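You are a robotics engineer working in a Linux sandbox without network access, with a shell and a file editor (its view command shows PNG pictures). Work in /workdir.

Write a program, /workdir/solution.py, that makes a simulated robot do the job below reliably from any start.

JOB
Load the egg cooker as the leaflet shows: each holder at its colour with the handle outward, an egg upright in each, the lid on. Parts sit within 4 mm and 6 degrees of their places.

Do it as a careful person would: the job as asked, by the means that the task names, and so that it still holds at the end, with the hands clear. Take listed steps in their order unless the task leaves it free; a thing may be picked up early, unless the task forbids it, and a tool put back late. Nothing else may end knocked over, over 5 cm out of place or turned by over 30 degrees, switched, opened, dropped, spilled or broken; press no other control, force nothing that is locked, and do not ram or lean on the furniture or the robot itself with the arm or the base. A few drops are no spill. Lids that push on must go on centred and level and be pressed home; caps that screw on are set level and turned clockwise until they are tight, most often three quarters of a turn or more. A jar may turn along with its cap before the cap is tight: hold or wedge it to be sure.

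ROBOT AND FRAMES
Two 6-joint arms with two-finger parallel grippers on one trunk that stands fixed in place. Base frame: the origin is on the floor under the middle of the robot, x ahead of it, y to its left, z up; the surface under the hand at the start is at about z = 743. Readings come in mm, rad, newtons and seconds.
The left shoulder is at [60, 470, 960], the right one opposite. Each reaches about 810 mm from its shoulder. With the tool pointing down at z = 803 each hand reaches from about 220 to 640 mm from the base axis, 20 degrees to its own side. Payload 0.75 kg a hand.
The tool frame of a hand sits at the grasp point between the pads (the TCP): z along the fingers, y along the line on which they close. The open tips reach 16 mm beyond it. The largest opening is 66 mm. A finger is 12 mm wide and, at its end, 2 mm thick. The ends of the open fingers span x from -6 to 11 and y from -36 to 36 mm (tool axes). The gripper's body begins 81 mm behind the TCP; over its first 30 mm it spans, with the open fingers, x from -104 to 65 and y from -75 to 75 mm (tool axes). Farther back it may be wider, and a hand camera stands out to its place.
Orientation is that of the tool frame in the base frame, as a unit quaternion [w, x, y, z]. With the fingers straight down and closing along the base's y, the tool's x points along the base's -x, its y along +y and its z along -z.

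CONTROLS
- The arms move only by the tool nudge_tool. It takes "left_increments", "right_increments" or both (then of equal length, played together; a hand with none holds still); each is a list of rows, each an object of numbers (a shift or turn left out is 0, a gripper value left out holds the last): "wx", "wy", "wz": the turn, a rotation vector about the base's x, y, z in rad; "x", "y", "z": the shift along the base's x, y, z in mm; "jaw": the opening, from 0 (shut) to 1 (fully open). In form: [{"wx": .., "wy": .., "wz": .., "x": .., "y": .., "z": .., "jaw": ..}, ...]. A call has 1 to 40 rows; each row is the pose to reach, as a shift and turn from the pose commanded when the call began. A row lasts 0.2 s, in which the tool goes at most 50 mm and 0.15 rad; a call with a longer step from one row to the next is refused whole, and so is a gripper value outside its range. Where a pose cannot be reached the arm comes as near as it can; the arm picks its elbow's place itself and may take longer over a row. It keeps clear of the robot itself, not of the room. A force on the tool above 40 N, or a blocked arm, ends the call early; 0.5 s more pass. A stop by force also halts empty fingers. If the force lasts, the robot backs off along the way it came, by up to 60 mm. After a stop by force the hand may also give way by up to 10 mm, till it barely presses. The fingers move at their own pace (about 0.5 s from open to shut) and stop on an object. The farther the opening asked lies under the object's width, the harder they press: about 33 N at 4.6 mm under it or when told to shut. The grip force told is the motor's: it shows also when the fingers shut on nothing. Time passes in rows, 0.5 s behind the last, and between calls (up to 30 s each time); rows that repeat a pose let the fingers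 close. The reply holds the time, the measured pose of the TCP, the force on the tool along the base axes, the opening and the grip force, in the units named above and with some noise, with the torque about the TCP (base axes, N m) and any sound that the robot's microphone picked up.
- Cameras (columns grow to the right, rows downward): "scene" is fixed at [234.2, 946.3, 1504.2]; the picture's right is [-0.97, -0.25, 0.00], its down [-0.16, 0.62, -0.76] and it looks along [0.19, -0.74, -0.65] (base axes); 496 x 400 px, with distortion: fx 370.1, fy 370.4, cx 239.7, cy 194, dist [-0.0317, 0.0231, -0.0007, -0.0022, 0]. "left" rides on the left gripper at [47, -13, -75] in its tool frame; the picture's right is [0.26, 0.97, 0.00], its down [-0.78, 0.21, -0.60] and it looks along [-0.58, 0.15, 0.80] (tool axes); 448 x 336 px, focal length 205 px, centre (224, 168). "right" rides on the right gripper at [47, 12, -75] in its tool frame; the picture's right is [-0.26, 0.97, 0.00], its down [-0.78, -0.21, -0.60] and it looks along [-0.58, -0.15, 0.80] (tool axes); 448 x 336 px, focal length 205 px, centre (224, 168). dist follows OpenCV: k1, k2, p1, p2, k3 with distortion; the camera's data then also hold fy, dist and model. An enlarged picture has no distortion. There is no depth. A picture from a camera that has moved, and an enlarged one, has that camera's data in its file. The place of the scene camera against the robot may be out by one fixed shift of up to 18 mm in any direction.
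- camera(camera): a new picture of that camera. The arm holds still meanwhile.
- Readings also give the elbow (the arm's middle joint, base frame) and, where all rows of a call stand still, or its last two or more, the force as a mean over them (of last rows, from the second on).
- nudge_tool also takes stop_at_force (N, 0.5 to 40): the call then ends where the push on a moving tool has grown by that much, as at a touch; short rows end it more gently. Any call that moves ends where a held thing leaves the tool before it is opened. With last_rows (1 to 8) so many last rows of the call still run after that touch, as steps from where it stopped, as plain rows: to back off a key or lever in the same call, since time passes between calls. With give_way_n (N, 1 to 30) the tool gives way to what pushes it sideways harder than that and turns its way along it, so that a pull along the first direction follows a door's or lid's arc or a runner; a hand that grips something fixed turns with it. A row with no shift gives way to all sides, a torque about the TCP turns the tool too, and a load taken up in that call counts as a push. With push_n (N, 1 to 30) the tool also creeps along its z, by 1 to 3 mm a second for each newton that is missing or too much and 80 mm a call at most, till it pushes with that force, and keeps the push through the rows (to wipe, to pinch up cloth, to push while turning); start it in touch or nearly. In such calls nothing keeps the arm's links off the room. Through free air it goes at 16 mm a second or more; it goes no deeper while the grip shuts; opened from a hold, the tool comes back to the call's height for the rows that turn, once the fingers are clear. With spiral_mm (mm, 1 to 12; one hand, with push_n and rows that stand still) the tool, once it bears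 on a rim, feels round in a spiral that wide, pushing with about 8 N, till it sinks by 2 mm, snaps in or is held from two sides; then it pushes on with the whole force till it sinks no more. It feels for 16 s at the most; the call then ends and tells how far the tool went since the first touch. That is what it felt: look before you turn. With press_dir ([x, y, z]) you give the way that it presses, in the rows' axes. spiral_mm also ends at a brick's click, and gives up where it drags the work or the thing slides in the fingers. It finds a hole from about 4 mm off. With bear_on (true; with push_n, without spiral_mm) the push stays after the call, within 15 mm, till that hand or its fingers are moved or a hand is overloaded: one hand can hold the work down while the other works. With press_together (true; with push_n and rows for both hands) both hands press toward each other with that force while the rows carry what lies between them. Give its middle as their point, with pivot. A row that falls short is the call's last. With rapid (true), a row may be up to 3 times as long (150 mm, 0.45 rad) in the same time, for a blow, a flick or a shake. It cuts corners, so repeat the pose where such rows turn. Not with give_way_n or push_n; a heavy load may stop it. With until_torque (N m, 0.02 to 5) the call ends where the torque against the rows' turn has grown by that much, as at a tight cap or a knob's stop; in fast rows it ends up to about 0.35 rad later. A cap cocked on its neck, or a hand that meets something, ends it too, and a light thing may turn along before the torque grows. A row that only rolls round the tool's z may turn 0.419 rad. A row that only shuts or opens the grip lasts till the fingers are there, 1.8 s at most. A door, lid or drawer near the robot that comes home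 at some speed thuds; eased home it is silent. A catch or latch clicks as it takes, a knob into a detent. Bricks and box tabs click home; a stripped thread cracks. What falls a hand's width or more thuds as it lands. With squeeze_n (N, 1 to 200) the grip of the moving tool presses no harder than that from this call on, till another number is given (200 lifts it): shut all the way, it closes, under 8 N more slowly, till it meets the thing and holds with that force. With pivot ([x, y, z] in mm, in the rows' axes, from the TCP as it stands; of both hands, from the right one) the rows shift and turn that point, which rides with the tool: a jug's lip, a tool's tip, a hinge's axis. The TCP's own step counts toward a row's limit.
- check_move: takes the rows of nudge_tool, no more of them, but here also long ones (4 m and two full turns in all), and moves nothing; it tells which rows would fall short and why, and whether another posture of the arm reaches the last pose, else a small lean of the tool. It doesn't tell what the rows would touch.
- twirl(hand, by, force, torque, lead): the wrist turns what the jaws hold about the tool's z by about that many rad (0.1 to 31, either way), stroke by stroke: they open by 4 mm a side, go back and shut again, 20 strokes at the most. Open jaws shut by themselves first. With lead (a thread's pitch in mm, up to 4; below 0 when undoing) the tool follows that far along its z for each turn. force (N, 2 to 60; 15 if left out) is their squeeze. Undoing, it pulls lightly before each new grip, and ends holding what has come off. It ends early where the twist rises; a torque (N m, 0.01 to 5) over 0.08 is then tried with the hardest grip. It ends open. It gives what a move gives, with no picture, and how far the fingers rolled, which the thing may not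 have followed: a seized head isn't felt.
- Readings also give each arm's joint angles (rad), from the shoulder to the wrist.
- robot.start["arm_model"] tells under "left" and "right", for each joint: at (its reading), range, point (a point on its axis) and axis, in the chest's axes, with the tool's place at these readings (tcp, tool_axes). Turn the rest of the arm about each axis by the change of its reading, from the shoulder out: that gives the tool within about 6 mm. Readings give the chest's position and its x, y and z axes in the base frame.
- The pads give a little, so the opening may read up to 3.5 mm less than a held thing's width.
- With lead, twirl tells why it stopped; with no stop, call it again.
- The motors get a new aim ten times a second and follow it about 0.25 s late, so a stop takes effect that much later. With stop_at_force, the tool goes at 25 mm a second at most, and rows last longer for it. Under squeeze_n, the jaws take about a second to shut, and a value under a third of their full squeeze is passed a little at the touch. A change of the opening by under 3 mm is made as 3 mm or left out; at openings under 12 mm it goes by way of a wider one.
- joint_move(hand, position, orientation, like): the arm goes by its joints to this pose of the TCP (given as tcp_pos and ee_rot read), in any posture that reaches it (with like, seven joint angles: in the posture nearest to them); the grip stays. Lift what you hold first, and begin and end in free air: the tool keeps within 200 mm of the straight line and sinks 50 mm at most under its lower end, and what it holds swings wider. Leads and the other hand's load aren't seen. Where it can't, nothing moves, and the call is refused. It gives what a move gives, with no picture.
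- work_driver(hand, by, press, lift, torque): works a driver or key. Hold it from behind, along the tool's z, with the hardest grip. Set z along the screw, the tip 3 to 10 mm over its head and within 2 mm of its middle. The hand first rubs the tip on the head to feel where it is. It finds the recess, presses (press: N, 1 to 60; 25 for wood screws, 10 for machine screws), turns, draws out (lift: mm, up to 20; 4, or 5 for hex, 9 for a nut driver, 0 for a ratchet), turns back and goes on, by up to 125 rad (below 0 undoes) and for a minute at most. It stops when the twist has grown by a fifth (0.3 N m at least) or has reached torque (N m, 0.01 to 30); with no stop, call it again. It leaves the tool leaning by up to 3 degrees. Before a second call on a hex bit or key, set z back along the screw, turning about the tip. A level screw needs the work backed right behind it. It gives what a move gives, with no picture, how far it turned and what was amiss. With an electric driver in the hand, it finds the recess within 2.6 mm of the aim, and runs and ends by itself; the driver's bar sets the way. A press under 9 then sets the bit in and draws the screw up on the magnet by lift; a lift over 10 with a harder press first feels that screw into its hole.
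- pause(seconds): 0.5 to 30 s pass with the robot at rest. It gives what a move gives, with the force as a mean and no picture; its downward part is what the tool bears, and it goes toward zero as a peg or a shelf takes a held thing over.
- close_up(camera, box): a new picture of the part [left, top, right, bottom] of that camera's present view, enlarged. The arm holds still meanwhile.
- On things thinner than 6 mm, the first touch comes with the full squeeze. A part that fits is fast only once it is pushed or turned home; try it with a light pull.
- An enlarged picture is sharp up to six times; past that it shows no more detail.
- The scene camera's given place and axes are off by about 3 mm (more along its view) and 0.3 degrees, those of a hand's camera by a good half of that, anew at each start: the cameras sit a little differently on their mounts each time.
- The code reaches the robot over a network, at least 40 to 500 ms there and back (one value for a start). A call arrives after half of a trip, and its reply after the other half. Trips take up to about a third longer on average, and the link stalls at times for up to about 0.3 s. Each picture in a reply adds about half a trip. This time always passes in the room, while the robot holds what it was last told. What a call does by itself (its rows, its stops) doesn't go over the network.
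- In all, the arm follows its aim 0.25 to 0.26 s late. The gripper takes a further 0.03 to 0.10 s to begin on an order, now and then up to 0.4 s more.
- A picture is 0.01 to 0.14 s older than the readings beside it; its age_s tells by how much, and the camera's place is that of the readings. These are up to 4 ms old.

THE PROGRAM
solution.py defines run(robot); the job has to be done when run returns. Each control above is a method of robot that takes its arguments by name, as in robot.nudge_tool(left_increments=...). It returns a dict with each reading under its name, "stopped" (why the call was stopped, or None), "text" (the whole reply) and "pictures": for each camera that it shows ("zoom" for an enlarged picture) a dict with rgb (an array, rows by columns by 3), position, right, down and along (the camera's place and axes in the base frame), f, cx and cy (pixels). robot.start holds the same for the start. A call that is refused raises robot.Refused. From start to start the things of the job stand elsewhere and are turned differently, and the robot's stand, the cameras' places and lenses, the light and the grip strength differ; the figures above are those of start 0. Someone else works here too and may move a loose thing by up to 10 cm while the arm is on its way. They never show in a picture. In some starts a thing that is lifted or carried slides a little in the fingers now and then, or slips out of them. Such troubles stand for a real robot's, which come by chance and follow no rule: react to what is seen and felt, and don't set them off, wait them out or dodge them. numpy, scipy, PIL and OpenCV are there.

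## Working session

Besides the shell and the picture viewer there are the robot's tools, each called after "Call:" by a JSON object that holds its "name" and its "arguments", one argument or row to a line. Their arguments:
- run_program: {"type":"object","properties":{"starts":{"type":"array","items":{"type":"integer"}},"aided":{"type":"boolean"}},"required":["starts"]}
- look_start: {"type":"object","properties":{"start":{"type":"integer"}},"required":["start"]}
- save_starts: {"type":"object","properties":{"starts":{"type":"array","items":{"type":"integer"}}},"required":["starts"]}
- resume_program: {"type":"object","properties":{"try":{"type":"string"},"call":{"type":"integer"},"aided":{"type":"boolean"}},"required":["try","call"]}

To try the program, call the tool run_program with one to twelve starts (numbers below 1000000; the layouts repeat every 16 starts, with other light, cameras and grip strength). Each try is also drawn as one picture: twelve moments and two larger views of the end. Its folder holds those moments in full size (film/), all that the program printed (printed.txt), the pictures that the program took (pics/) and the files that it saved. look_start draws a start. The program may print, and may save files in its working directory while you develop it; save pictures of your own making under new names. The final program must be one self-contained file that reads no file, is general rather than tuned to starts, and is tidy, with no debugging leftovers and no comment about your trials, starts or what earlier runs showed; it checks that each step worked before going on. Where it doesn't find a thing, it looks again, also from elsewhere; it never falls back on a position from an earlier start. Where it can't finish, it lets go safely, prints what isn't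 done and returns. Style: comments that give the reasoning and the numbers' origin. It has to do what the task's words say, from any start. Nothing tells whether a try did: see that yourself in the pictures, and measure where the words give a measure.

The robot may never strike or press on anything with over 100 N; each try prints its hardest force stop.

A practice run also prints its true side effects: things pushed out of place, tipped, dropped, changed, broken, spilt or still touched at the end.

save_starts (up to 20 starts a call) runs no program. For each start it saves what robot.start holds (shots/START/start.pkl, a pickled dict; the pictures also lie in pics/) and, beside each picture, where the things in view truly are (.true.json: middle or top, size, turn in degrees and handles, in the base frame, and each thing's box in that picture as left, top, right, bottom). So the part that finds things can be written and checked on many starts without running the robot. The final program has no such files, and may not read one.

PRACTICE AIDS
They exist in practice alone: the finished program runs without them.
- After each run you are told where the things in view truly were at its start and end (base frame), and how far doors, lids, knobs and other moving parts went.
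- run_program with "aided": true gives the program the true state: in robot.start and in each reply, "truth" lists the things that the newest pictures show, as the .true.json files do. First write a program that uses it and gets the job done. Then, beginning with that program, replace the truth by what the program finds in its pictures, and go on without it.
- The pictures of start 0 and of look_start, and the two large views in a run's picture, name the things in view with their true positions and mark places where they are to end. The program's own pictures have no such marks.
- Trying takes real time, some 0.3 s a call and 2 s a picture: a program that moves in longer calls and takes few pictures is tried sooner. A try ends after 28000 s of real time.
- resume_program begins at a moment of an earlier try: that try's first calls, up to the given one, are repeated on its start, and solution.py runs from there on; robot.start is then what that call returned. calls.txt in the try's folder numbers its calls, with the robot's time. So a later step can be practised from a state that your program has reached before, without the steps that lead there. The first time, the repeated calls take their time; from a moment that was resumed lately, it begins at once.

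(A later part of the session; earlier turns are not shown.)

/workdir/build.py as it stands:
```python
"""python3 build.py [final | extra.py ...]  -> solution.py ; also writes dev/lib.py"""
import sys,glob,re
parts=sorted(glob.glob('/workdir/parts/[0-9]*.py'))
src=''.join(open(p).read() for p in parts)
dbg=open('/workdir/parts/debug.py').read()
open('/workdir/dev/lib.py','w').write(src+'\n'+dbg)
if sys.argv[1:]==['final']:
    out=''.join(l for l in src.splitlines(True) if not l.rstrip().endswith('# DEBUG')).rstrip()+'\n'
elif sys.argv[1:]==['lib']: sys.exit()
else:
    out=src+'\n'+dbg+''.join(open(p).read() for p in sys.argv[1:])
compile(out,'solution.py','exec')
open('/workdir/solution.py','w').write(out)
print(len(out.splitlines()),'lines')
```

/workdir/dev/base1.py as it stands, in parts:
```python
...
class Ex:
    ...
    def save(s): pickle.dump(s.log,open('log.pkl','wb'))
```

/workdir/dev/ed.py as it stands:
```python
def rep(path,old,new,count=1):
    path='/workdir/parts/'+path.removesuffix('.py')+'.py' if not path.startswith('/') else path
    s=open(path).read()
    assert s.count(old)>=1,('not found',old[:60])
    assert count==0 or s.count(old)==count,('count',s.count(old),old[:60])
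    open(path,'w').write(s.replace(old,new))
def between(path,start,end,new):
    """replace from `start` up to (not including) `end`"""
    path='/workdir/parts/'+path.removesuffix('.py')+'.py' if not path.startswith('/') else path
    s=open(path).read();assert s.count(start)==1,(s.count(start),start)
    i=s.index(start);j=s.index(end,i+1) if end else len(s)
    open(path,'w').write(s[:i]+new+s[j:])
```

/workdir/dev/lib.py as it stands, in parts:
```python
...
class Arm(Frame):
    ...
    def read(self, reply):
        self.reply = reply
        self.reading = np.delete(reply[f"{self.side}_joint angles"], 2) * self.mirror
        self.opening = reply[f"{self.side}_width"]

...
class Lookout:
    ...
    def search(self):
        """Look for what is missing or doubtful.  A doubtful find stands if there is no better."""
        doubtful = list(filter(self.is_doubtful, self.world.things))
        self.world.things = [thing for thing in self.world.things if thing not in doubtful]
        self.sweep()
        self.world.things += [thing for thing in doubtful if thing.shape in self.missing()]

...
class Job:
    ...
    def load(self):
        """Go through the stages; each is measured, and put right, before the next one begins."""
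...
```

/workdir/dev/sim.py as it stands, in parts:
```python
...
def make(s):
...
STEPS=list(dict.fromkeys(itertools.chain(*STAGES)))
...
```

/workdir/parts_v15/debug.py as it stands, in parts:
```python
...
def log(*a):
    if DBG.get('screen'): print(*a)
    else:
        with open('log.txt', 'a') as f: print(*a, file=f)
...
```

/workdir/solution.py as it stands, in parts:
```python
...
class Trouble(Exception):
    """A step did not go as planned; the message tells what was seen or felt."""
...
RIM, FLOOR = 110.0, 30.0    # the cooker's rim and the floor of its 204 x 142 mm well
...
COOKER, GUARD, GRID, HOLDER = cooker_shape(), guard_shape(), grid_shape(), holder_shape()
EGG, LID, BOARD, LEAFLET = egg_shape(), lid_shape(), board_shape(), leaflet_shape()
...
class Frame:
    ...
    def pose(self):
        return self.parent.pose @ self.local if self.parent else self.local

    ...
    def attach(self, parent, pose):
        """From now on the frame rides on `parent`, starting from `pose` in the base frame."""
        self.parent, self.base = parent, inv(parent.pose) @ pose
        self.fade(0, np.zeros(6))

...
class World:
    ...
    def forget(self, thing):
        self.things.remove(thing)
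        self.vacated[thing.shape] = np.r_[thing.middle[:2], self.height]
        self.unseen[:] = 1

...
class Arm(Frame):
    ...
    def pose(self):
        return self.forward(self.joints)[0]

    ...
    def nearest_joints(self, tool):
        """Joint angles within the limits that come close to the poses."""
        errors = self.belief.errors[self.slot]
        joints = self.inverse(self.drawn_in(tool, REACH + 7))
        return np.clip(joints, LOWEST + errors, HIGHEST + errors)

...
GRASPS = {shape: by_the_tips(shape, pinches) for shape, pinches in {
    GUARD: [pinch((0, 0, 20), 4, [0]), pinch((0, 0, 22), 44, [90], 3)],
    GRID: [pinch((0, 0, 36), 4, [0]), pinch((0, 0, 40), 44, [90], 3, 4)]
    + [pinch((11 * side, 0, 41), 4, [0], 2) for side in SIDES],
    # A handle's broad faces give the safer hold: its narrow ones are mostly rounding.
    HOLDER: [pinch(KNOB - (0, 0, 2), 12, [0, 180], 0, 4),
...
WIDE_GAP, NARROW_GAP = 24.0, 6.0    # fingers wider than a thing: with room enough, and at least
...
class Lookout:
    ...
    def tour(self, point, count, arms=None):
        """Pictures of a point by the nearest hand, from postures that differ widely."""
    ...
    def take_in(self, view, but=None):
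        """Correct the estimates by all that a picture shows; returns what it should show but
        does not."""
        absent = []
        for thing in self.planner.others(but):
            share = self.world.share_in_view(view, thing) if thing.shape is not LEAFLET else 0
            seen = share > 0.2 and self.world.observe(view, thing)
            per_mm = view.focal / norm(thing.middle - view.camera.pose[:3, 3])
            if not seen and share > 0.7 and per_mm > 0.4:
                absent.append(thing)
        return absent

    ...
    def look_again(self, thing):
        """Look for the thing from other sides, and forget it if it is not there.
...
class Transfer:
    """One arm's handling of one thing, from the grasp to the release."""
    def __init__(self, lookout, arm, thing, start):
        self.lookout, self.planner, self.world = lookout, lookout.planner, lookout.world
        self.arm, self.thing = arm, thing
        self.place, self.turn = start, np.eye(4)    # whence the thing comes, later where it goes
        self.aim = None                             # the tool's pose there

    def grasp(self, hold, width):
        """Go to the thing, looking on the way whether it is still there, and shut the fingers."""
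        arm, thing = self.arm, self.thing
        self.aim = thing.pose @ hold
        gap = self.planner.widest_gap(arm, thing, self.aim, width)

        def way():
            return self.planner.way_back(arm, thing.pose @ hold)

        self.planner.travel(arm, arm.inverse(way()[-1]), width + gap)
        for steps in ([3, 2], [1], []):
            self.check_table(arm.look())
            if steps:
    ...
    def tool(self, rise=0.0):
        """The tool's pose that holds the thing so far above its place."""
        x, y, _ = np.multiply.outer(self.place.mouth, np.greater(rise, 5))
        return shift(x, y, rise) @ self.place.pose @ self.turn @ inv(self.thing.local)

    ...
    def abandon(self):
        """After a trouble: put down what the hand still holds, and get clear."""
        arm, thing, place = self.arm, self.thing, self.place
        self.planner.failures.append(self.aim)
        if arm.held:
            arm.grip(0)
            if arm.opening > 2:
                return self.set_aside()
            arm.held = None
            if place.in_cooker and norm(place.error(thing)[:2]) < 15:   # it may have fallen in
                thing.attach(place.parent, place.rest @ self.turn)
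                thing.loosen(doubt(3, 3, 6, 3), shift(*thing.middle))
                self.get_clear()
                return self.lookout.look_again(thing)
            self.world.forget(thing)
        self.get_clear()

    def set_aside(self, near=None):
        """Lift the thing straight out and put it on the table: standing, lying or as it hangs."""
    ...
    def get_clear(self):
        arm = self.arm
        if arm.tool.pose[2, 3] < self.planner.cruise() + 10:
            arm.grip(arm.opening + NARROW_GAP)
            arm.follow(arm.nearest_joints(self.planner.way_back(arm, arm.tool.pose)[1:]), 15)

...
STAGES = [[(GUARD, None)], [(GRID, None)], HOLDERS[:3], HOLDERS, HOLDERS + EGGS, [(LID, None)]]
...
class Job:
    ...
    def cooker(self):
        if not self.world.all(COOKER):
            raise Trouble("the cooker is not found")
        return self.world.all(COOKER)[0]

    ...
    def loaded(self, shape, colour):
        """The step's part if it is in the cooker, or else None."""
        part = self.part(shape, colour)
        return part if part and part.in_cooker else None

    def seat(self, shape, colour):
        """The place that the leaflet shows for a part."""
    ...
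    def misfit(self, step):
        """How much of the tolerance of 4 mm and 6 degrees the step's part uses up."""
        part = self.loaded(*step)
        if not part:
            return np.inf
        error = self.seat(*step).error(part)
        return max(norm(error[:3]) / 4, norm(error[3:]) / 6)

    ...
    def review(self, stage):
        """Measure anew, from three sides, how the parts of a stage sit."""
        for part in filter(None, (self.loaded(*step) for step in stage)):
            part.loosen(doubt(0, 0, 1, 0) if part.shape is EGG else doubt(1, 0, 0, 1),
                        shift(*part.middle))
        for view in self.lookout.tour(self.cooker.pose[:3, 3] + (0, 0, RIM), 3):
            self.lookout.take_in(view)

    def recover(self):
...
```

Call:
{"name": "run_program", "arguments": {
  "starts": [930024,930025,930026,930027]
}}

```text
start 930024: the program ran to its end; ended at 1966 s after 960 calls; force stops 0; side effects: none; picture: runs/069_start930024/film.png
truly, at the start (base frame, mm): element guard middle [408.0, 433.0, 765.0], turned 0.0 degrees; holder grid middle [718.0, 465.0, 774.0], turned -81.0 degrees; red egg holder middle [581.0, -133.0, 805.0], turned 87.0 degrees; brown egg middle [426.0, -305.0, 777.0], turned -30.0 degrees; yellow egg holder middle [365.0, 98.0, 805.0], turned -80.0 degrees; brown egg middle [515.0, -285.0, 783.0], turned -92.0 degrees; green egg holder middle [463.0, 5.0, 805.0], turned 61.0 degrees; brown egg middle [584.0, -222.0, 783.0], turned -92.0 degrees; blue egg holder middle [327.0, -136.0, 805.0], turned 71.0 degrees; brown egg middle [469.0, -403.0, 777.0], turned 1.0 degrees; white egg holder middle [571.0, 0.0, 805.0], turned -59.0 degrees; brown egg middle [649.0,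 -224.0, 783.0], turned -92.0 degrees; black egg holder middle [417.0, -100.0, 805.0], turned -96.0 degrees; brown egg middle [647.0, -290.0, 783.0], turned -92.0 degrees; cooker lid middle [517.0, 665.0, 764.0], turned -6.0 degrees
truly, at the end (base frame, mm): element guard middle [512.0, 204.0, 795.0], turned 89.0 degrees; holder grid middle [512.0, 204.0, 816.0], turned -91.0 degrees; red egg holder middle [469.0, 274.0, 847.0], turned 89.0 degrees; brown egg middle [550.0, 135.0, 824.0], turned -25.0 degrees; yellow egg holder middle [467.0, 205.0, 847.0], turned 89.0 degrees; brown egg middle [553.0, 273.0, 824.0], turned 2.0 degrees; green egg holder middle [469.0, 134.0, 847.0], turned 89.0 degrees; brown egg middle [473.0, 134.0, 824.0], turned -159.0 degrees; blue egg holder middle [557.0, 273.0, 847.0], turned -90.0 degrees; brown egg middle [552.0, 203.0, 824.0], turned 37.0 degrees; white egg holder middle [556.0, 203.0, 847.0], turned -91.0 degrees; brown egg middle [474.0, 274.0, 824.0], turned 129.0 degrees; black egg holder middle [554.0, 135.0, 847.0], turned -91.0 degrees; brown egg middle [472.0, 205.0, 824.0], turned 137.0 degrees; cooker lid middle [512.0, 204.0, 868.0], turned -91.0 degrees
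The egg cooker is loaded.

start 930025: the program ran to its end; ended at 1946 s after 994 calls; force stops 0; side effects: none; picture: runs/069_start930025/film.png
truly, at the start (base frame, mm): element guard middle [308.0, 450.0, 766.0], turned -97.0 degrees; holder grid middle [521.0, 484.0, 775.0], turned 110.0 degrees; red egg holder middle [670.0, 38.0, 806.0], turned -57.0 degrees; brown egg middle [520.0, -238.0, 783.0], turned -68.0 degrees; yellow egg holder middle [326.0, 115.0, 806.0], turned 30.0 degrees; brown egg middle [545.0, -299.0, 783.0], turned -68.0 degrees; green egg holder middle [530.0, -35.0, 806.0], turned 128.0 degrees; brown egg middle [581.0, -213.0, 783.0], turned -68.0 degrees; blue egg holder middle [538.0, -113.0, 806.0], turned -84.0 degrees; brown egg middle [606.0, -274.0, 783.0], turned -68.0 degrees; white egg holder middle [581.0, 59.0, 806.0], turned -77.0 degrees; brown egg middle [730.0, -152.0, 777.0], turned 106.0 degrees; black egg holder middle [315.0, -14.0, 806.0], turned -149.0 degrees; brown egg middle [667.0, -249.0, 783.0], turned -68.0 degrees; cooker lid middle [443.0, 723.0, 765.0], turned 99.0 degrees; egg board middle [594.0, -244.0, 759.0], turned -68.0 degrees
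truly, at the end (base frame, mm): element guard middle [479.0, 214.0, 796.0], turned -77.0 degrees; holder grid middle [479.0, 214.0, 817.0], turned 102.0 degrees; red egg holder middle [421.0, 272.0, 848.0], turned 102.0 degrees; brown egg middle [518.0, 223.0, 825.0], turned 9.0 degrees; yellow egg holder middle [437.0, 204.0, 848.0], turned 103.0 degrees; brown egg middle [532.0, 153.0, 825.0], turned -29.0 degrees; green egg holder middle [451.0, 135.0, 848.0], turned 102.0 degrees; brown egg middle [455.0, 136.0, 825.0], turned -113.0 degrees; blue egg holder middle [505.0, 291.0, 848.0], turned -78.0 degrees; brown egg middle [501.0, 291.0, 825.0], turned 59.0 degrees; white egg holder middle [523.0, 224.0, 848.0], turned -78.0 degrees; brown egg middle [426.0, 273.0, 825.0], turned 24.0 degrees; black egg holder middle [537.0, 154.0, 848.0], turned -78.0 degrees; brown egg middle [441.0, 205.0, 825.0], turned -149.0 degrees; cooker lid middle [480.0, 215.0, 869.0], turned 103.0 degrees
The egg cooker is loaded.

start 930026: the program ran to its end; ended at 2306 s after 1187 calls; force stops 0; side effects: none; picture: runs/069_start930026/film.png
truly, at the start (base frame, mm): element guard middle [505.0, 334.0, 753.0], turned 4.0 degrees; holder grid middle [749.0, 290.0, 762.0], turned 77.0 degrees; red egg holder middle [581.0, -246.0, 793.0], turned 91.0 degrees; brown egg middle [383.0, -343.0, 764.0], turned 83.0 degrees; yellow egg holder middle [408.0, -34.0, 793.0], turned -146.0 degrees; brown egg middle [337.0, -400.0, 764.0], turned -87.0 degrees; green egg holder middle [626.0, -166.0, 793.0], turned 89.0 degrees; brown egg middle [590.0, -349.0, 770.0], turned -102.0 degrees; blue egg holder middle [310.0, -189.0, 793.0], turned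 -106.0 degrees; brown egg middle [577.0, -413.0, 770.0], turned -102.0 degrees; white egg holder middle [600.0, -76.0, 793.0], turned -89.0 degrees; brown egg middle [655.0, -362.0, 770.0], turned -102.0 degrees; black egg holder middle [420.0, -143.0, 793.0], turned -114.0 degrees; brown egg middle [641.0, -427.0, 770.0], turned -102.0 degrees; cooker lid middle [711.0, 528.0, 752.0], turned 138.0 degrees; egg board middle [583.0, -381.0, 746.0], turned -102.0 degrees
truly, at the end (base frame, mm): element guard middle [552.0, 103.0, 783.0], turned -102.0 degrees; holder grid middle [551.0, 103.0, 804.0], turned 78.0 degrees; red egg holder middle [524.0, 180.0, 835.0], turned 78.0 degrees; brown egg middle [588.0, 94.0, 812.0], turned 105.0 degrees; yellow egg holder middle [509.0, 111.0, 835.0], turned 78.0 degrees; brown egg middle [573.0, 26.0, 812.0], turned -72.0 degrees; green egg holder middle [495.0, 45.0, 835.0], turned 78.0 degrees; brown egg middle [499.0, 44.0, 812.0], turned -72.0 degrees; blue egg holder middle [607.0, 161.0, 835.0], turned -102.0 degrees; brown egg middle [602.0, 162.0, 812.0], turned 12.0 degrees; white egg holder middle [593.0, 93.0, 835.0], turned -102.0 degrees; brown egg middle [529.0, 179.0, 812.0], turned 97.0 degrees; black egg holder middle [578.0, 25.0, 835.0], turned -103.0 degrees; brown egg middle [513.0, 110.0, 812.0], turned -123.0 degrees; cooker lid middle [552.0, 101.0, 856.0], turned 77.0 degrees
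The egg cooker is loaded.

start 930027: the program ran to its end; ended at 3099 s after 1396 calls; force stops 0; side effects: none; picture: runs/069_start930027/film.png
truly, at the start (base frame, mm): element guard middle [405.0, 359.0, 762.0], turned -120.0 degrees; holder grid middle [729.0, 399.0, 771.0], turned -170.0 degrees; red egg holder middle [588.0, -230.0, 802.0], turned 99.0 degrees; brown egg middle [590.0, -338.0, 780.0], turned -90.0 degrees; yellow egg holder middle [349.0, 77.0, 802.0], turned -68.0 degrees; brown egg middle [496.0, -311.0, 774.0], turned -62.0 degrees; green egg holder middle [631.0, -122.0, 802.0], turned 94.0 degrees; brown egg middle [656.0, -338.0, 780.0], turned -90.0 degrees; blue egg holder middle [374.0, -197.0, 802.0], turned 170.0 degrees; brown egg middle [656.0, -404.0, 780.0], turned -90.0 degrees; white egg holder middle [624.0, -45.0, 802.0], turned -90.0 degrees; brown egg middle [722.0, -338.0, 780.0], turned -90.0 degrees; black egg holder middle [457.0, -111.0, 802.0], turned -69.0 degrees; brown egg middle [722.0, -404.0, 780.0], turned -90.0 degrees; cooker lid middle [608.0, 601.0, 761.0], turned -169.0 degrees
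truly, at the end (base frame, mm): element guard middle [555.0, 127.0, 792.0], turned 88.0 degrees; holder grid middle [556.0, 128.0, 813.0], turned 87.0 degrees; red egg holder middle [515.0, 199.0, 844.0], turned 87.0 degrees; brown egg middle [594.0, 125.0, 821.0], turned -45.0 degrees; yellow egg holder middle [514.0, 131.0, 844.0], turned 87.0 degrees; brown egg middle [590.0, 56.0, 821.0], turned -40.0 degrees; green egg holder middle [295.0, 24.0, 802.0], turned 15.0 degrees; brown egg middle [514.0, 61.0, 816.0], turned 164.0 degrees; blue egg holder middle [601.0, 195.0, 844.0], turned -93.0 degrees; brown egg middle [597.0, 195.0, 821.0], turned 13.0 degrees; white egg holder middle [598.0, 125.0, 844.0], turned -92.0 degrees; brown egg middle [520.0, 199.0, 821.0], turned 143.0 degrees; black egg holder middle [595.0, 55.0, 844.0], turned -92.0 degrees; brown egg middle [519.0, 131.0, 821.0], turned -116.0 degrees; cooker lid middle [555.0, 128.0, 865.0], turned 87.0 degrees
Trouble: the egg does not go down into its place
Trouble: the left arm did not finish its move: stopped in row 5 (left hand): the held thing left the tool; the commanded pose is now the measured one
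Not in place: the holder for the yellow mark
```

```bash
cd /workdir; cmp solution.py dev/final_068.py && echo same
```

```text
same
```

View /workdir/runs/069_start930027/film.png

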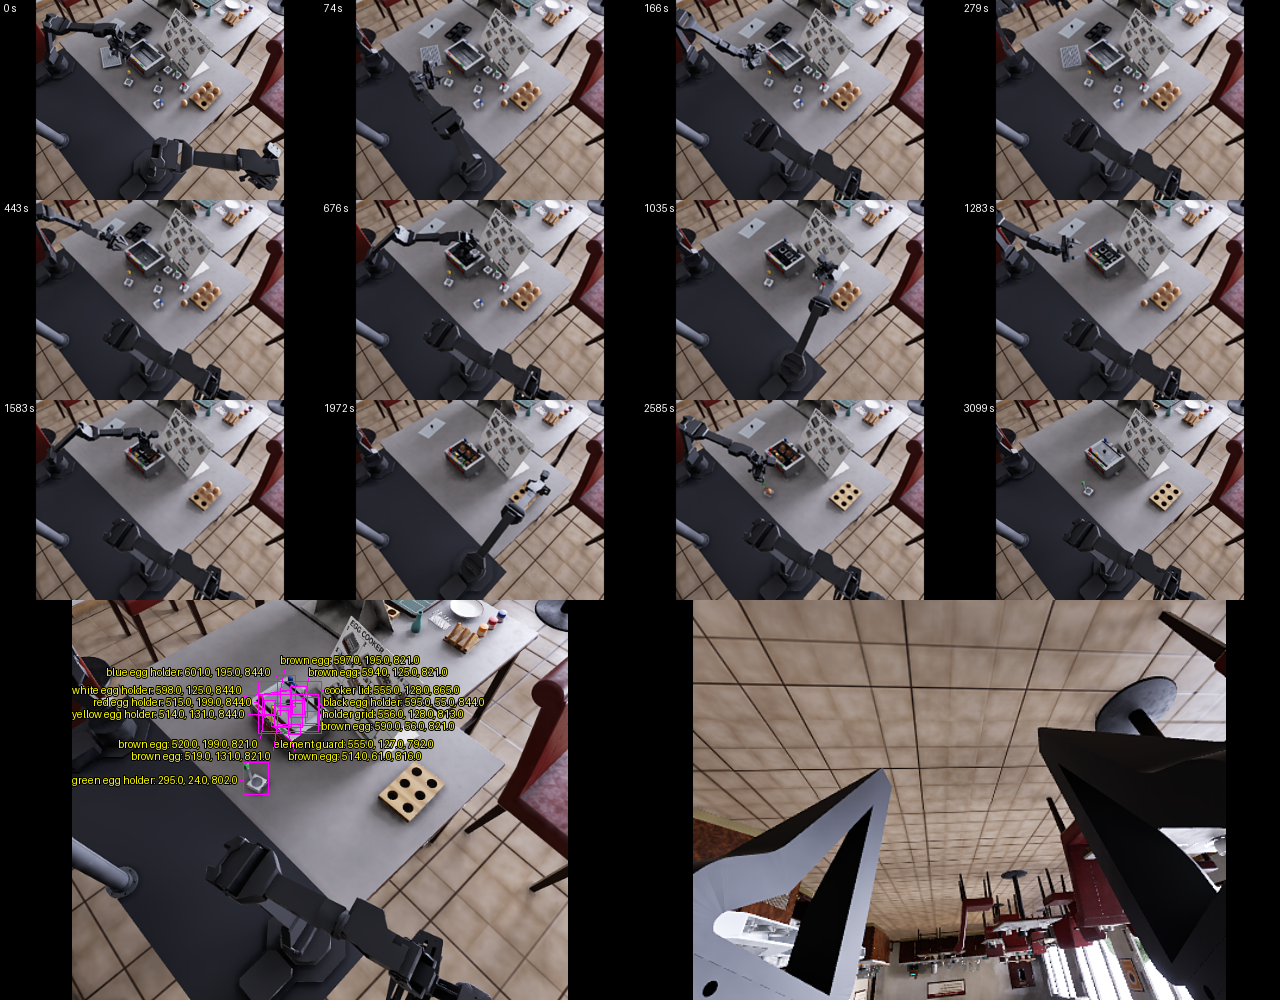

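```bash
cd /workdir; d=runs/069_start930027; grep -n -v -E "nudge_tool|camera|close_up" $d/calls.txt | head -20; python3 - <<'E'
from PIL import Image, ImageDraw
import glob,json
d='runs/069_start930027'
n=lambda f:int(f.split('/')[-1].split('_')[0])
fs=sorted(glob.glob(d+'/pics/*_right.png')+glob.glob(d+'/pics/*_left.png'),key=n)
print([(n(f),f[-8],*[round(v) for v in json.load(open(f[:-3]+'json'))['position'][:2]]) for f in fs][25:])
E
```

```text
1:1 0.9 s joint_move
2:2 2.0 s joint_move
1100:1100 2457.5 s joint_move
1101:1101 2458.6 s joint_move
1214:1214 2726.7 s joint_move
1222:1222 2740.6 s joint_move
1223:1223 2741.7 s joint_move
[(142, 'l', 408, 370), (148, 'l', 409, 377), (152, 'l', 562, 107), (158, 'l', 562, 108), (176, 'l', 563, 110), (183, 'l', 562, 122), (186, 'l', 507, 150), (191, 'l', 328, 120), (196, 'l', 373, 221), (199, 'l', 706, 397), (201, 'l', 706, 398), (203, 'l', 717, 397), (211, 'l', 727, 401), (215, 'l', 562, 126), (222, 'l', 562, 126), (228, 'l', 561, 127), (241, 'l', 563, 148), (245, 'l', 508, 151), (249, 'l', 329, 119), (254, 'l', 374, 221), (259, 'i', 479, -62), (262, 'i', 479, -64), (264, 'i', 479, -63), (269, 'i', 479, -62), (272, 'i', 325, -101), (275, 'i', 324, -98), (286, 'i', 320, -99), (293, 'l', 291, -29), (295, 'l', 293, -28), (297, 'l', 294, -46), (305, 'l', 294, -61), (309, 'l', 587, 61), (313, 'l', 590, 59), (320, 'l', 592, 61), (327, 'l', 558, 62), (334, 'i', 509, -22), (336, 'i', 509, -23), (338, 'i', 532, -25), (343, 'i', 536, -39), (345, 'i', 204, -13), (348, 'i', 202, -11), (362, 'i', 163, -14), (368, 'l', 200, -41), (370, 'l', 200, -38), (373, 'l', 213, -39), (378, 'l', 219, -40), (380, 'l', 513, 139), (383, 'l', 542, 119), (390, 'l', 541, 117), (407, 'l', 520, 117), (413, 'i', 413, -239), (415, 'i', 413, -239), (417, 'i',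 412, -238), (423, 'i', 412, -240), (425, 'i', 366, -86), (428, 'i', 362, -89), (438, 'i', 362, -88), (446, 'l', 262, -24), (448, 'l', 263, -22), (450, 'l', 269, -31), (455, 'l', 269, -33), (457, 'l', 532, 197), (460, 'l', 551, 189), (465, 'l', 550, 186), (474, 'l', 533, 188), (477, 'l', 508, 150), (482, 'l', 328, 121), (486, 'l', 307, 261), (491, 'i', 601, -248), (493, 'i', 600, -248), (495, 'i', 600, -230), (503, 'i', 574, -226), (505, 'i', 461, -32), (508, 'i', 460, -30), (514, 'i', 462, -30), (524, 'i', 461, -63), (531, 'l', 354, 112), (533, 'l', 354, 112), (535, 'l', 354, 115), (540, 'l', 351, 117), (543, 'l', 494, 89), (546, 'l', 494, 90), (550, 'l', 494, 91), (558, 'l', 493, 95), (565, 'i', 572, -209), (567, 'i', 573, -211), (569, 'i', 573, -207), (574, 'i', 560, -207), (577, 'i', 339, 9), (580, 'i', 343, 19), (589, 'i', 334, 19), (596, 'l', 271, 18), (598, 'l', 272, 18), (600, 'l', 273, 19), (605, 'l', 274, 16), (607, 'l', 500, 151), (610, 'l', 499, 153), (614, 'l', 499, 152), (621, 'l', 499, 151), (624, 'l', 508, 150), (629, 'l', 328, 119), (633, 'l', 306, 260), (638, 'i', 544, -316), (640, 'i', 543, -315), (642, 'i', 542, -315), (648, 'i', 542, -315), (651, 'i', 332, -70), (654, 'i', 332, -70), (662, 'i', 333, -70), (668, 'l', 227, 19), (670, 'l', 230, 21), (672, 'l', 235, 11), (677, 'l', 238, 2), (679, 'l', 504, 96), (683, 'l', 515, 80), (698, 'l', 500, 93), (704, 'i', 632, -315), (706, 'i', 632, -315), (708, 'i', 633, -315), (717, 'i', 633, -316), (722, 'i', 342, 24), (725, 'i', 340, 24), (734, 'i', 342, 25), (741, 'l', 255, 72), (743, 'l', 256, 71), (745, 'l', 261, 64), (753, 'l', 262, 58), (755, 'l', 506, 132), (758, 'l', 524, 142), (771, 'l', 516, 152), (777, 'i', 676, -398), (779, 'i', 676, -397), (781, 'i', 680, -397), (793, 'i', 684, -397), (798, 'i', 317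, -56), (801, 'i', 316, -54), (809, 'i', 308, -56), (816, 'l', 260, 40), (818, 'l', 260, 42), (820, 'l', 266, 31), (825, 'l', 270, 24), (827, 'l', 517, 154), (830, 'l', 527, 155), (842, 'l', 512, 142), (848, 'i', 675, -334), (850, 'i', 675, -334), (852, 'i', 680, -333), (858, 'i', 683, -334), (862, 'i', 331, 6), (865, 'i', 329, 6), (875, 'i', 321, 1), (883, 'l', 302, 91), (885, 'l', 302, 92), (887, 'l', 307, 81), (894, 'l', 314, 74), (896, 'l', 572, 109), (899, 'l', 576, 103), (909, 'l', 585, 118), (915, 'i', 626, -404), (917, 'i', 627, -406), (919, 'i', 636, -406), (928, 'i', 629, -406), (931, 'i', 229, -26), (934, 'i', 228, -26), (944, 'i', 216, -36), (950, 'l', 263, -20), (952, 'l', 266, -19), (954, 'l', 266, -21), (964, 'l', 268, -23), (966, 'l', 471, 142), (969, 'l', 472, 138), (980, 'l', 471, 139), (987, 'i', 700, -351), (989, 'i', 699, -351), (991, 'i', 711, -349), (997, 'i', 721, -346), (999, 'i', 309, -8), (1002, 'i', 306, -7), (1009, 'i', 299, -29), (1016, 'l', 339, -12), (1018, 'l', 339, -12), (1020, 'l', 339, -13), (1029, 'l', 340, -16), (1033, 'l', 487, 214), (1036, 'l', 485, 213), (1049, 'l', 487, 208), (1052, 'l', 507, 150), (1056, 'l', 328, 120), (1060, 'l', 307, 259), (1063, 'l', 482, 154), (1065, 'l', 483, 153), (1067, 'l', 482, 145), (1081, 'l', 481, 155), (1085, 'l', 539, 96), (1087, 'l', 539, 95), (1089, 'l', 544, 91), (1119, 'l', 544, 74), (1122, 'l', 324, 28), (1127, 'l', 330, 11), (1164, 'l', 313, 52), (1194, 'l', 300, 90), (1197, 'l', 292, 313), (1201, 'l', 301, 168), (1204, 'l', 508, 151), (1208, 'l', 328, 121), (1212, 'l', 306, 261), (1215, 'l', 246, 65), (1217, 'l', 244, 63), (1220, 'l', 246, 64), (1230, 'l', 248, 61), (1232, 'l', 450, 92), (1235, 'l', 450, 76), (1247, 'l', 444, 86), (1250, 'l', 507, 152), (1254, 'l', 328, 119), (1258, 'l', 306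, 261), (1260, 'l', 424, 59), (1262, 'l', 423, 60), (1264, 'l', 432, 59), (1289, 'l', 466, 84), (1318, 'l', 505, 148), (1322, 'l', 328, 121), (1326, 'l', 306, 260), (1328, 'l', 476, 101), (1330, 'l', 477, 99), (1332, 'l', 477, 93), (1344, 'l', 469, 88), (1346, 'l', 292, 168), (1349, 'l', 303, 182), (1358, 'l', 294, 212), (1361, 'l', 294, 147), (1363, 'l', 295, 146), (1365, 'l', 299, 142), (1374, 'l', 302, 140), (1376, 'l', 446, 74), (1379, 'l', 453, 63), (1393, 'l', 444, 70), (1396, 'l', 467, 84), (1398, 'l', 509, 152), (1402, 'l', 328, 121), (1406, 'l', 307, 260), (1409, 'l', 603, 597), (1411, 'l', 604, 599), (1413, 'l', 607, 605), (1422, 'l', 605, 611), (1424, 'l', 573, 127), (1431, 'l', 573, 128), (1440, 'l', 576, 130), (1452, 'l', 560, 135), (1456, 'l', 508, 149), (1460, 'l', 328, 120), (1464, 'l', 306, 260)]
```

```bash
cd /workdir; python3 - <<'E'
from PIL import Image, ImageDraw
import glob
d='runs/069_start930027'
n=lambda f:int(f.split('/')[-1].split('_')[0])
fs=[f for f in sorted(glob.glob(d+'/pics/*.png'),key=n) if 1052<=n(f)<=1166 or n(f) in (1204,1208,1212)]
print([f.split('/')[-1] for f in fs])
fs=[f for f in fs if n(f) not in (1060,1063,1065)][:20]
M=Image.new('RGB',(400*5,300*4))
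for k,f in enumerate(fs):
    im=Image.open(f).convert('RGB').resize((400,300));ImageDraw.Draw(im).text((4,4),f.split('/')[-1],fill='yellow');M.paste(im,(k%5*400,k//5*300))
M.save('/tmp/m27.png')
E
```

```text
['1052_left.png', '1056_left.png', '1060_left.png', '1063_left.png', '1065_left.png', '1067_left.png', '1081_left.png', '1085_left.png', '1087_left.png', '1089_left.png', '1119_left.png', '1120_zoom.png', '1122_left.png', '1123_zoom.png', '1127_left.png', '1128_zoom.png', '1164_left.png', '1204_left.png', '1208_left.png', '1212_left.png']
```

View /tmp/m27.png

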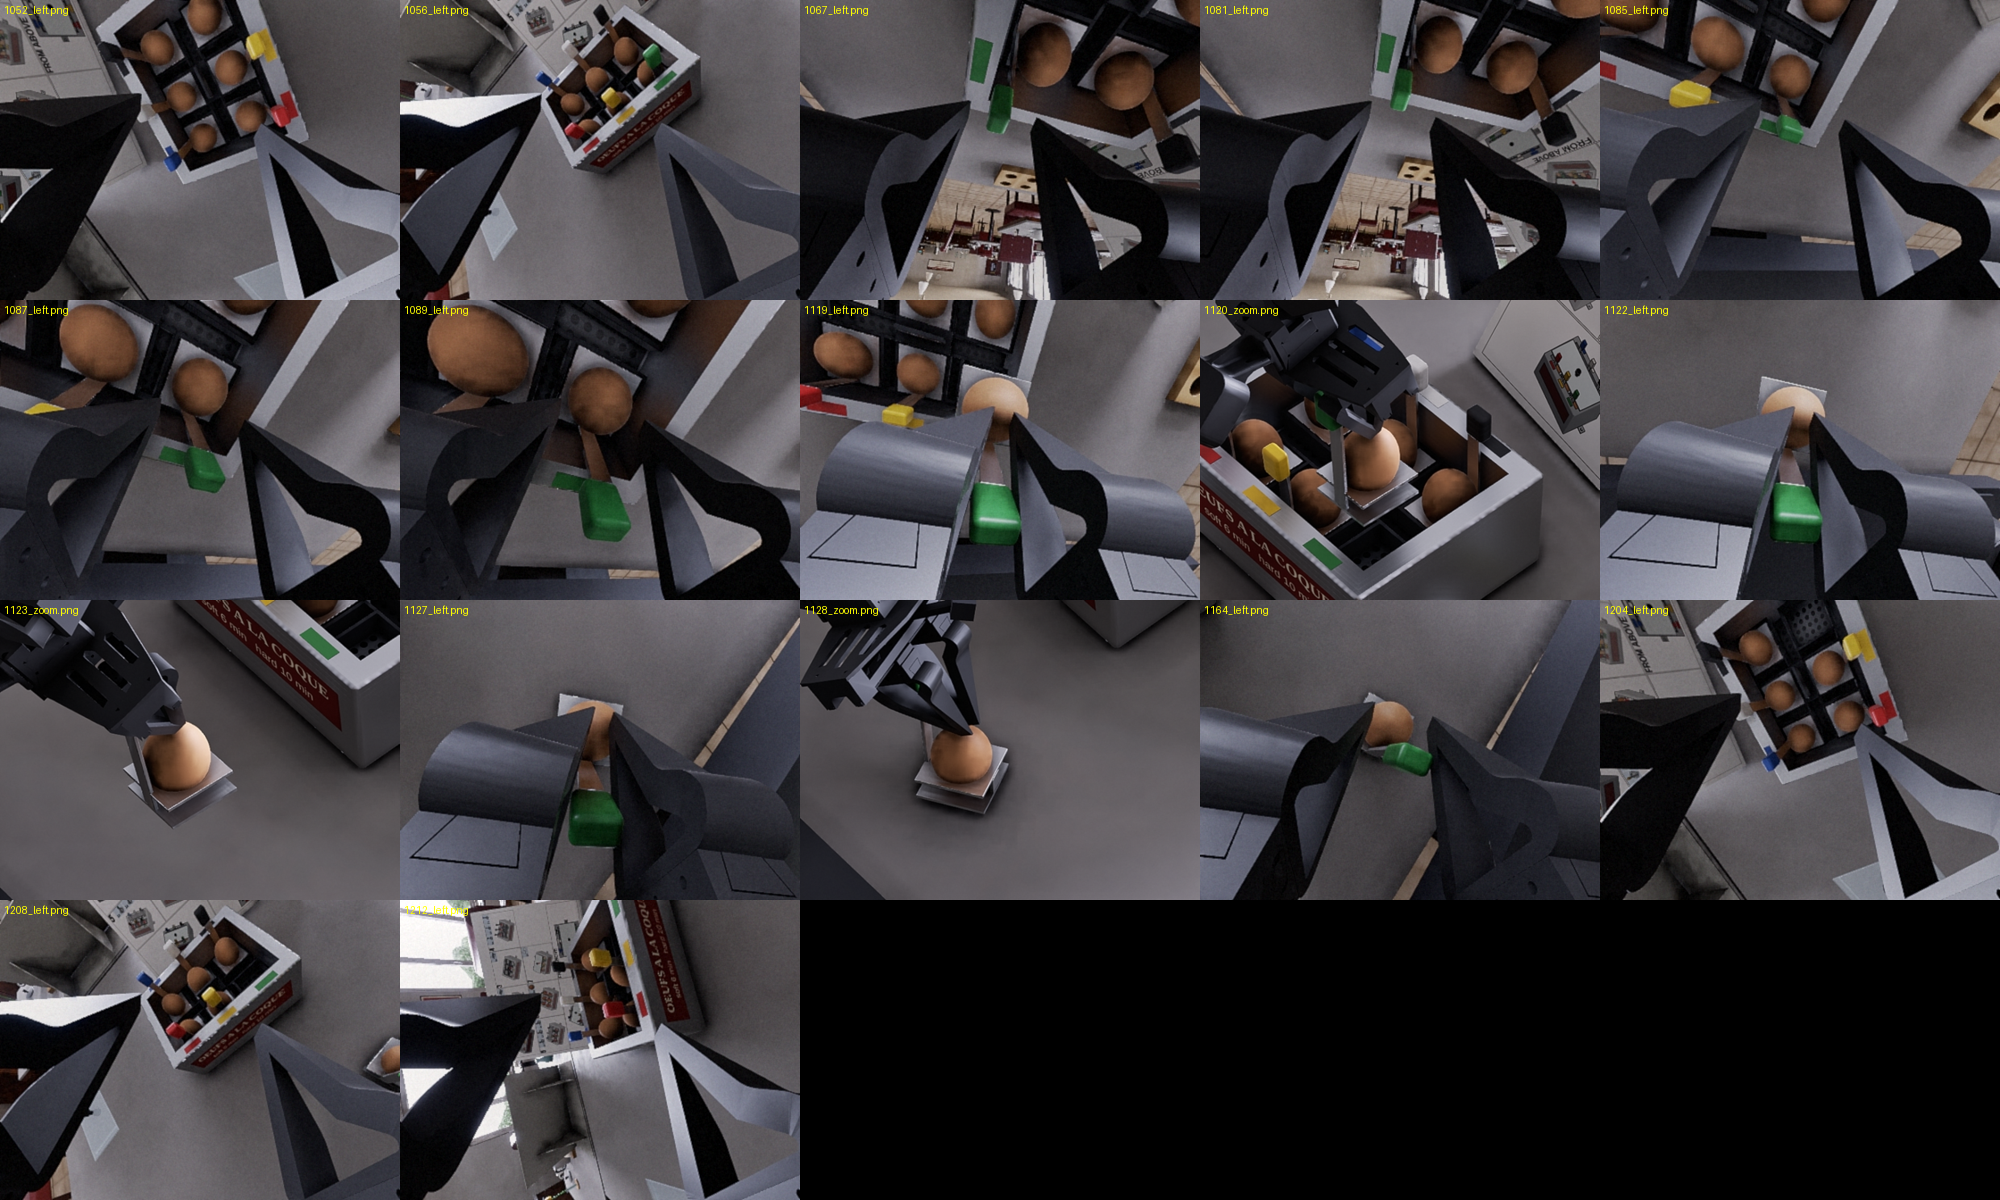

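```bash
cd /workdir; grep -n "def debug_fit" -A12 parts/debug.py | cut -c1-200; python3 - <<'E'
import glob,re,collections
logs=sorted(glob.glob('runs/0[4-6]*/log.txt'))
print(len(logs))
c=collections.Counter();nrev=0;ex=[]
for f in logs:
    L=open(f).read().splitlines()
    for i,l in enumerate(L):
        if '] review' in l and '] review' not in L[i-1]:
            nrev+=1
            j=i-1
            while j>0 and not re.search(r'\] (left|TROUBLE|review|cooker)',L[j]): j-=1
            ab=collections.Counter(re.sub(r'.*absent ([a-z ]+) .*',r'\1',x).strip() for x in L[j:i] if 'absent' in x)
            for k,v in ab.items(): c[(k.split()[-1],min(v,3))]+=1
print(nrev,c)
f=logs[-3];L=open(f).read().splitlines();i=max(k for k,l in enumerate(L) if '] review the holder for the black' in l);print(f);print('\n'.join(x[:110] for x in L[i-48:i+1]))
E
```

```text
17:def debug_fit(view, thing, pose, blockers, quality, hits, step, surprise):
18-    import sys
19-    f = sys._getframe(3)
20-    main = f.f_code.co_name != 'take_in'
21-    if not main and not DBG.get('all'): return
22-    DBG['n'] += 1
23-    if DBG['fit']:
24-        log(f"   fit#{DBG['n']} {view.camera.name} {thing}: q={quality:.2f} hits={hits} step={step[:3]} {step[3:] / DEG} s={surprise:.0f}")
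25-    if thing.shape is EGG and DBG.get('eggs') and view.image.shape[1] < 600:
26-        pickle.dump(dict(image=cv2.imencode('.png', np.uint8(view.image.round()))[1], free=cv2.imencode('.png', view.free)[1], focal=view.focal, centre=view.centre, cam=view.camera.pose, name=view.
27-                         prior=thing.pose, held=type(thing.parent.parent).__name__ == 'Arm', blockers=[(NAMES[s], p) for s, p in blockers]), open(f"egg{DBG['n']:03d}.pkl", 'wb'))
28-    if DBG['draw']:
29-        im = overlay(view, [(thing.shape, pose, blockers)], 2 if view.image.shape[1] < 600 else 1)
44
275 Counter({('grid', 1): 110, ('grid', 2): 3, ('lid', 1): 3, ('guard', 1): 1, ('board', 1): 1})
runs/064_start930000/log.txt
[6337] bring the egg for the blue mark 0.0 False
saved 60 t = 6336.9
[6372] TROUBLE no hand can get at the egg
[6440] review the holder for the black mark 0.51 [ 1.4 -1.3  0.7 -0.1 -0.   0.1]
[6440] review the holder for the white mark 0.55 [ 0.2 -2.1  0.7  0.2 -0.   0.3]
[6440] review the holder for the blue mark 0.45 [-0.7 -1.4  0.9 -0.   0.  -0. ]
[6440] review the holder for the green mark 0.27 [-0.9 -0.2  0.6 -0.1  0.1  0.2]
[6440] review the holder for the yellow mark 0.37 [ 0.7  1.1  0.7 -0.1  0.  -1.7]
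[6440] review the holder for the red mark 0.21 [-0.6  0.4  0.5 -0.1 -0.1 -0.6]
[6440] review the egg for the black mark 0.43 [ 0.2  0.5  1.6  0.1  0.1 -0. ]
[6440] review the egg for the white mark 0.41 [ 0.1  0.2  1.6  2.  -0.7  0. ]
[6440] review the egg for the blue mark inf None
[6440] review the egg for the green mark 0.34 [-0.5  0.3  1.1  2.   0.3 -0. ]
[6440] review the egg for the yellow mark 0.41 [ 0.1  0.4  1.4  1.3  2.1 -0. ]
[6440] review the egg for the red mark 0.59 [ 0.3  0.2  1.1  3.4 -1.1  0. ]
[6440] bring the egg for the blue mark 0.0 False
saved 61 t = 6439.5
[6474] TROUBLE no hand can get at the egg
[6542] review the holder for the black mark 0.49 [ 1.4 -1.1  0.7 -0.1 -0.   0.1]
[6542] review the holder for the white mark 0.54 [ 0.2 -2.   0.7  0.2 -0.   0.2]
[6542] review the holder for the blue mark 0.49 [-0.9 -1.5  0.9 -0.   0.  -0.1]
[6542] review the holder for the green mark 0.28 [-0.9 -0.3  0.6 -0.1  0.1  0.2]
[6542] review the holder for the yellow mark 0.36 [ 0.7  1.1  0.7 -0.1 -0.  -1.6]
[6542] review the holder for the red mark 0.19 [-0.5  0.2  0.5 -0.2 -0.1 -0.6]
[6542] review the egg for the black mark 0.43 [ 0.2  0.5  1.6  0.1  0.1 -0. ]
[6542] review the egg for the white mark 0.41 [ 0.1  0.2  1.6  2.  -0.7  0. ]
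[6542] review the egg for the blue mark inf None
[6542] review the egg for the green mark 0.34 [-0.5  0.4  1.1  2.   0.5 -0. ]
[6542] review the egg for the yellow mark 0.45 [ 0.1  0.4  1.5  1.2  2.4 -0. ]
[6542] review the egg for the red mark 0.61 [ 0.3  0.2  1.1  3.4 -1.4  0. ]
[6542] bring the egg for the blue mark 0.0 False
saved 62 t = 6542.0
[6576] TROUBLE no hand can get at the egg
[6644] review the holder for the black mark 0.49 [ 1.3 -1.2  0.7 -0.1 -0.   0.1]
[6644] review the holder for the white mark 0.53 [ 0.1 -2.   0.7  0.2 -0.   0.3]
[6644] review the holder for the blue mark 0.48 [-0.9 -1.4  0.9 -0.   0.  -0.1]
[6644] review the holder for the green mark 0.28 [-0.9 -0.3  0.6 -0.1  0.1  0.3]
[6644] review the holder for the yellow mark 0.36 [ 0.7  1.1  0.7 -0.1 -0.  -1.4]
[6644] review the holder for the red mark 0.23 [-0.7  0.4  0.5 -0.2 -0.1 -0.7]
[6644] review the egg for the black mark 0.43 [ 0.2  0.5  1.6  0.2  0.2 -0. ]
[6644] review the egg for the white mark 0.41 [ 0.1  0.3  1.6  2.2 -0.8  0. ]
[6644] review the egg for the blue mark inf None
[6644] review the egg for the green mark 0.33 [-0.4  0.4  1.2  1.9  0.4 -0. ]
[6644] review the egg for the yellow mark 0.47 [ 0.1  0.4  1.5  1.   2.6 -0. ]
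[6644] review the egg for the red mark 0.63 [ 0.3  0.2  1.1  3.3 -1.8  0.1]
[6644] bring the egg for the blue mark 0.0 False
saved 63 t = 6643.9
[6678] TROUBLE no hand can get at the egg
[6746] review the holder for the black mark 0.5 [ 1.3 -1.3  0.7 -0.1 -0.   0.1]
```

```bash
cd /workdir; export OMP_NUM_THREADS=1; python3 - <<'E'
import sys; sys.path.insert(0,'dev')
from ed import *
rep('8_transfer','''        self.aim = None                             # the tool's pose there
''','''        self.aim = None                             # the tool's pose there
        self.width = 0.0                            # the thing's, between the fingers
''')
rep('8_transfer','''        self.aim = thing.pose @ hold
''','''        self.aim, self.width = thing.pose @ hold, width
''')
rep('8_transfer','''            if arm.opening > 2:
''','''            # Fingers that have slid off an egg may shut on its holder's handle, under half as wide.
            if arm.opening > (self.width / 2 if thing.shape is EGG else 2):
''')
rep('8_transfer','''            arm.grip(arm.opening + NARROW_GAP)
''','''            arm.grip(max(arm.opening, self.width) + NARROW_GAP)
''')
rep('9_job','''        if not part:
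            return np.inf
''','''        if not part or (part.shape is EGG and not self.loaded(HOLDER, step[1])):
            return np.inf
''')
rep('9_job','''        """Measure anew, from three sides, how the parts of a stage sit."""
''','''        """Measure anew, from three sides, how the parts of a stage sit.

        A holder or an egg may also have come out with a hand, so one that is missed is looked for.
        """
''')
rep('9_job','''        for view in self.lookout.tour(self.cooker.pose[:3, 3] + (0, 0, RIM), 3):
            self.lookout.take_in(view)
        for step in stage:  # DEBUG''','''        absent = []
        for view in self.lookout.tour(self.cooker.pose[:3, 3] + (0, 0, RIM), 3):
            absent += self.lookout.take_in(view)
        for part in dict.fromkeys(absent):
            if part.shape in (HOLDER, EGG) and part.in_cooker and not self.lookout.look_again(part):
                raise Trouble(f"the {part} is no longer in the cooker")
        for step in stage:  # DEBUG''')
E
python3 build.py final; cp solution.py dev/final_070.py; cp -r parts parts_v16; awk 'length>100' solution.py; python3 /tmp/names.py | grep -v "unused local"; grep -n -i -E "debug|truth|pickle" solution.py; diff dev/final_068.py solution.py | grep -c '^[<>]'
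cd dev; cat > m70.py <<'E'
from sim import *
from unittest.mock import MagicMock as M
job=make(11);w=job.world
for st in STEPS[:-1]:
    t=job.part(*st);g=job.seat(*st);t.attach(g.parent,g.rest)
print('misfits',[round(job.misfit(s),2) for s in STEPS])
for shut in (10,42):
    arm=job.arms[0];egg=job.part(EGG,'green');seat=job.seat(EGG,'green');hold=GRASPS[EGG]['pose'][len(GRASPS[EGG])//2]
    arm.reading=arm.nearest_joints(egg.pose@hold);grips=[]
    def grip(o,**k): grips.append(o);arm.opening=max(o,shut)
    arm.grip=grip;arm.follow=M();job.lookout.look_again=M(return_value=True)
    tr=Transfer(job.lookout,arm,egg,seat);tr.width=43;tr.aim=arm.tool.pose;tr.set_aside=M();egg.attach(arm.tool,egg.pose);arm.held=egg
    tr.abandon();print(shut,'grips',grips,'set_aside',tr.set_aside.called,'egg in holder',egg.parent is seat.parent)
    egg.attach(seat.parent,seat.rest);arm.held=None
h=job.part(HOLDER,'green');L=job.lookout
L.tour=lambda *a:[1,2,3];L.take_in=lambda v:[h,job.part(GRID,None)]
L.look_again=lambda t:w.forget(t)
try: job.review(STAGES[4])
except Trouble as t: print(t)
egg.attach(job.cooker,egg.pose);print([round(job.misfit(s),2) for s in STEPS])
E
python3 m70.py
```

```text
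2475 lines
unused top []
unused methods []
unused attrs set()
21
misfits [np.float64(0.0), np.float64(0.0), np.float64(0.0), np.float64(0.0), np.float64(0.0), np.float64(0.0), np.float64(0.0), np.float64(0.0), np.float64(0.0), np.float64(0.0), np.float64(0.0), np.float64(0.0), np.float64(0.0), np.float64(0.0), inf]
10 grips [0, 49.0] set_aside False egg in holder True
42 grips [0] set_aside True egg in holder False
the green holder is no longer in the cooker
[np.float64(0.0), np.float64(0.0), np.float64(0.0), np.float64(0.0), np.float64(0.0), inf, np.float64(0.0), np.float64(0.0), np.float64(0.0), np.float64(0.0), np.float64(0.0), inf, np.float64(0.0), np.float64(0.0), inf]
```

Call:
{"name": "run_program", "arguments": {
  "starts": [930027]
}}

```text
start 930027: the program ran to its end; ended at 2172 s after 1032 calls; force stops 1, the hardest at 41 N; side effects: none; picture: runs/070_start930027/film.png
truly, at the start (base frame, mm): element guard middle [405.0, 359.0, 762.0], turned -120.0 degrees; holder grid middle [729.0, 399.0, 771.0], turned -170.0 degrees; red egg holder middle [588.0, -230.0, 802.0], turned 99.0 degrees; brown egg middle [590.0, -338.0, 780.0], turned -90.0 degrees; yellow egg holder middle [349.0, 77.0, 802.0], turned -68.0 degrees; brown egg middle [496.0, -311.0, 774.0], turned -62.0 degrees; green egg holder middle [631.0, -122.0, 802.0], turned 94.0 degrees; brown egg middle [656.0, -338.0, 780.0], turned -90.0 degrees; blue egg holder middle [374.0, -197.0, 802.0], turned 170.0 degrees; brown egg middle [656.0, -404.0, 780.0], turned -90.0 degrees; white egg holder middle [624.0, -45.0, 802.0], turned -90.0 degrees; brown egg middle [722.0, -338.0, 780.0], turned -90.0 degrees; black egg holder middle [457.0, -111.0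, 802.0], turned -69.0 degrees; brown egg middle [722.0, -404.0, 780.0], turned -90.0 degrees; cooker lid middle [608.0, 601.0, 761.0], turned -169.0 degrees
truly, at the end (base frame, mm): element guard middle [554.0, 128.0, 792.0], turned 88.0 degrees; holder grid middle [553.0, 127.0, 813.0], turned 88.0 degrees; red egg holder middle [512.0, 199.0, 844.0], turned 87.0 degrees; brown egg middle [590.0, -338.0, 780.0], turned -90.0 degrees; yellow egg holder middle [510.0, 129.0, 844.0], turned 88.0 degrees; brown egg middle [496.0, -311.0, 774.0], turned -62.0 degrees; green egg holder middle [280.0, 168.0, 764.0], turned -3.0 degrees; brown egg middle [656.0, -338.0, 780.0], turned -90.0 degrees; blue egg holder middle [598.0, 195.0, 844.0], turned -92.0 degrees; brown egg middle [656.0, -404.0, 780.0], turned -90.0 degrees; white egg holder middle [595.0, 125.0, 844.0], turned -92.0 degrees; brown egg middle [722.0, -338.0, 780.0], turned -90.0 degrees; black egg holder middle [594.0, 56.0, 844.0], turned -93.0 degrees; brown egg middle [722.0, -404.0, 780.0], turned -90.0 degrees; cooker lid middle [608.0, 601.0, 761.0], turned -169.0 degrees
Trouble: the right arm did not finish its move: stopped in row 8 (right hand): the held thing left the tool; the commanded pose is now the measured one
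Trouble: the right arm did not finish its move: stopped in row 10 (right hand): the held thing left the tool; the commanded pose is now the measured one
Trouble: the fingers shut to 0.0 mm instead of on the green holder
Trouble: the fingers shut to 0.0 mm instead of on the green holder
Trouble: the left arm did not finish its move: stopped in row 2 (left hand): the force on the tool passed its limit at 41 N (the readings are from after the stop); the commanded pose is now the measured one
Trouble: the fingers shut to 5.9 mm instead of on the green holder
Trouble: no hand can bring the green holder to its place
Trouble: no hand can bring the green holder to its place
Trouble: no hand can bring the green holder to its place
Giving up: nothing more may go in while a part is out of its place
Not in place: the holder for the green mark, the egg for the black mark, the egg for the white mark, the egg for the blue mark, the egg for the green mark, the egg for the yellow mark, the egg for the red mark, the lid
```

```bash
cd /workdir; cmp solution.py dev/final_070.py && echo same
```

```text
same
```

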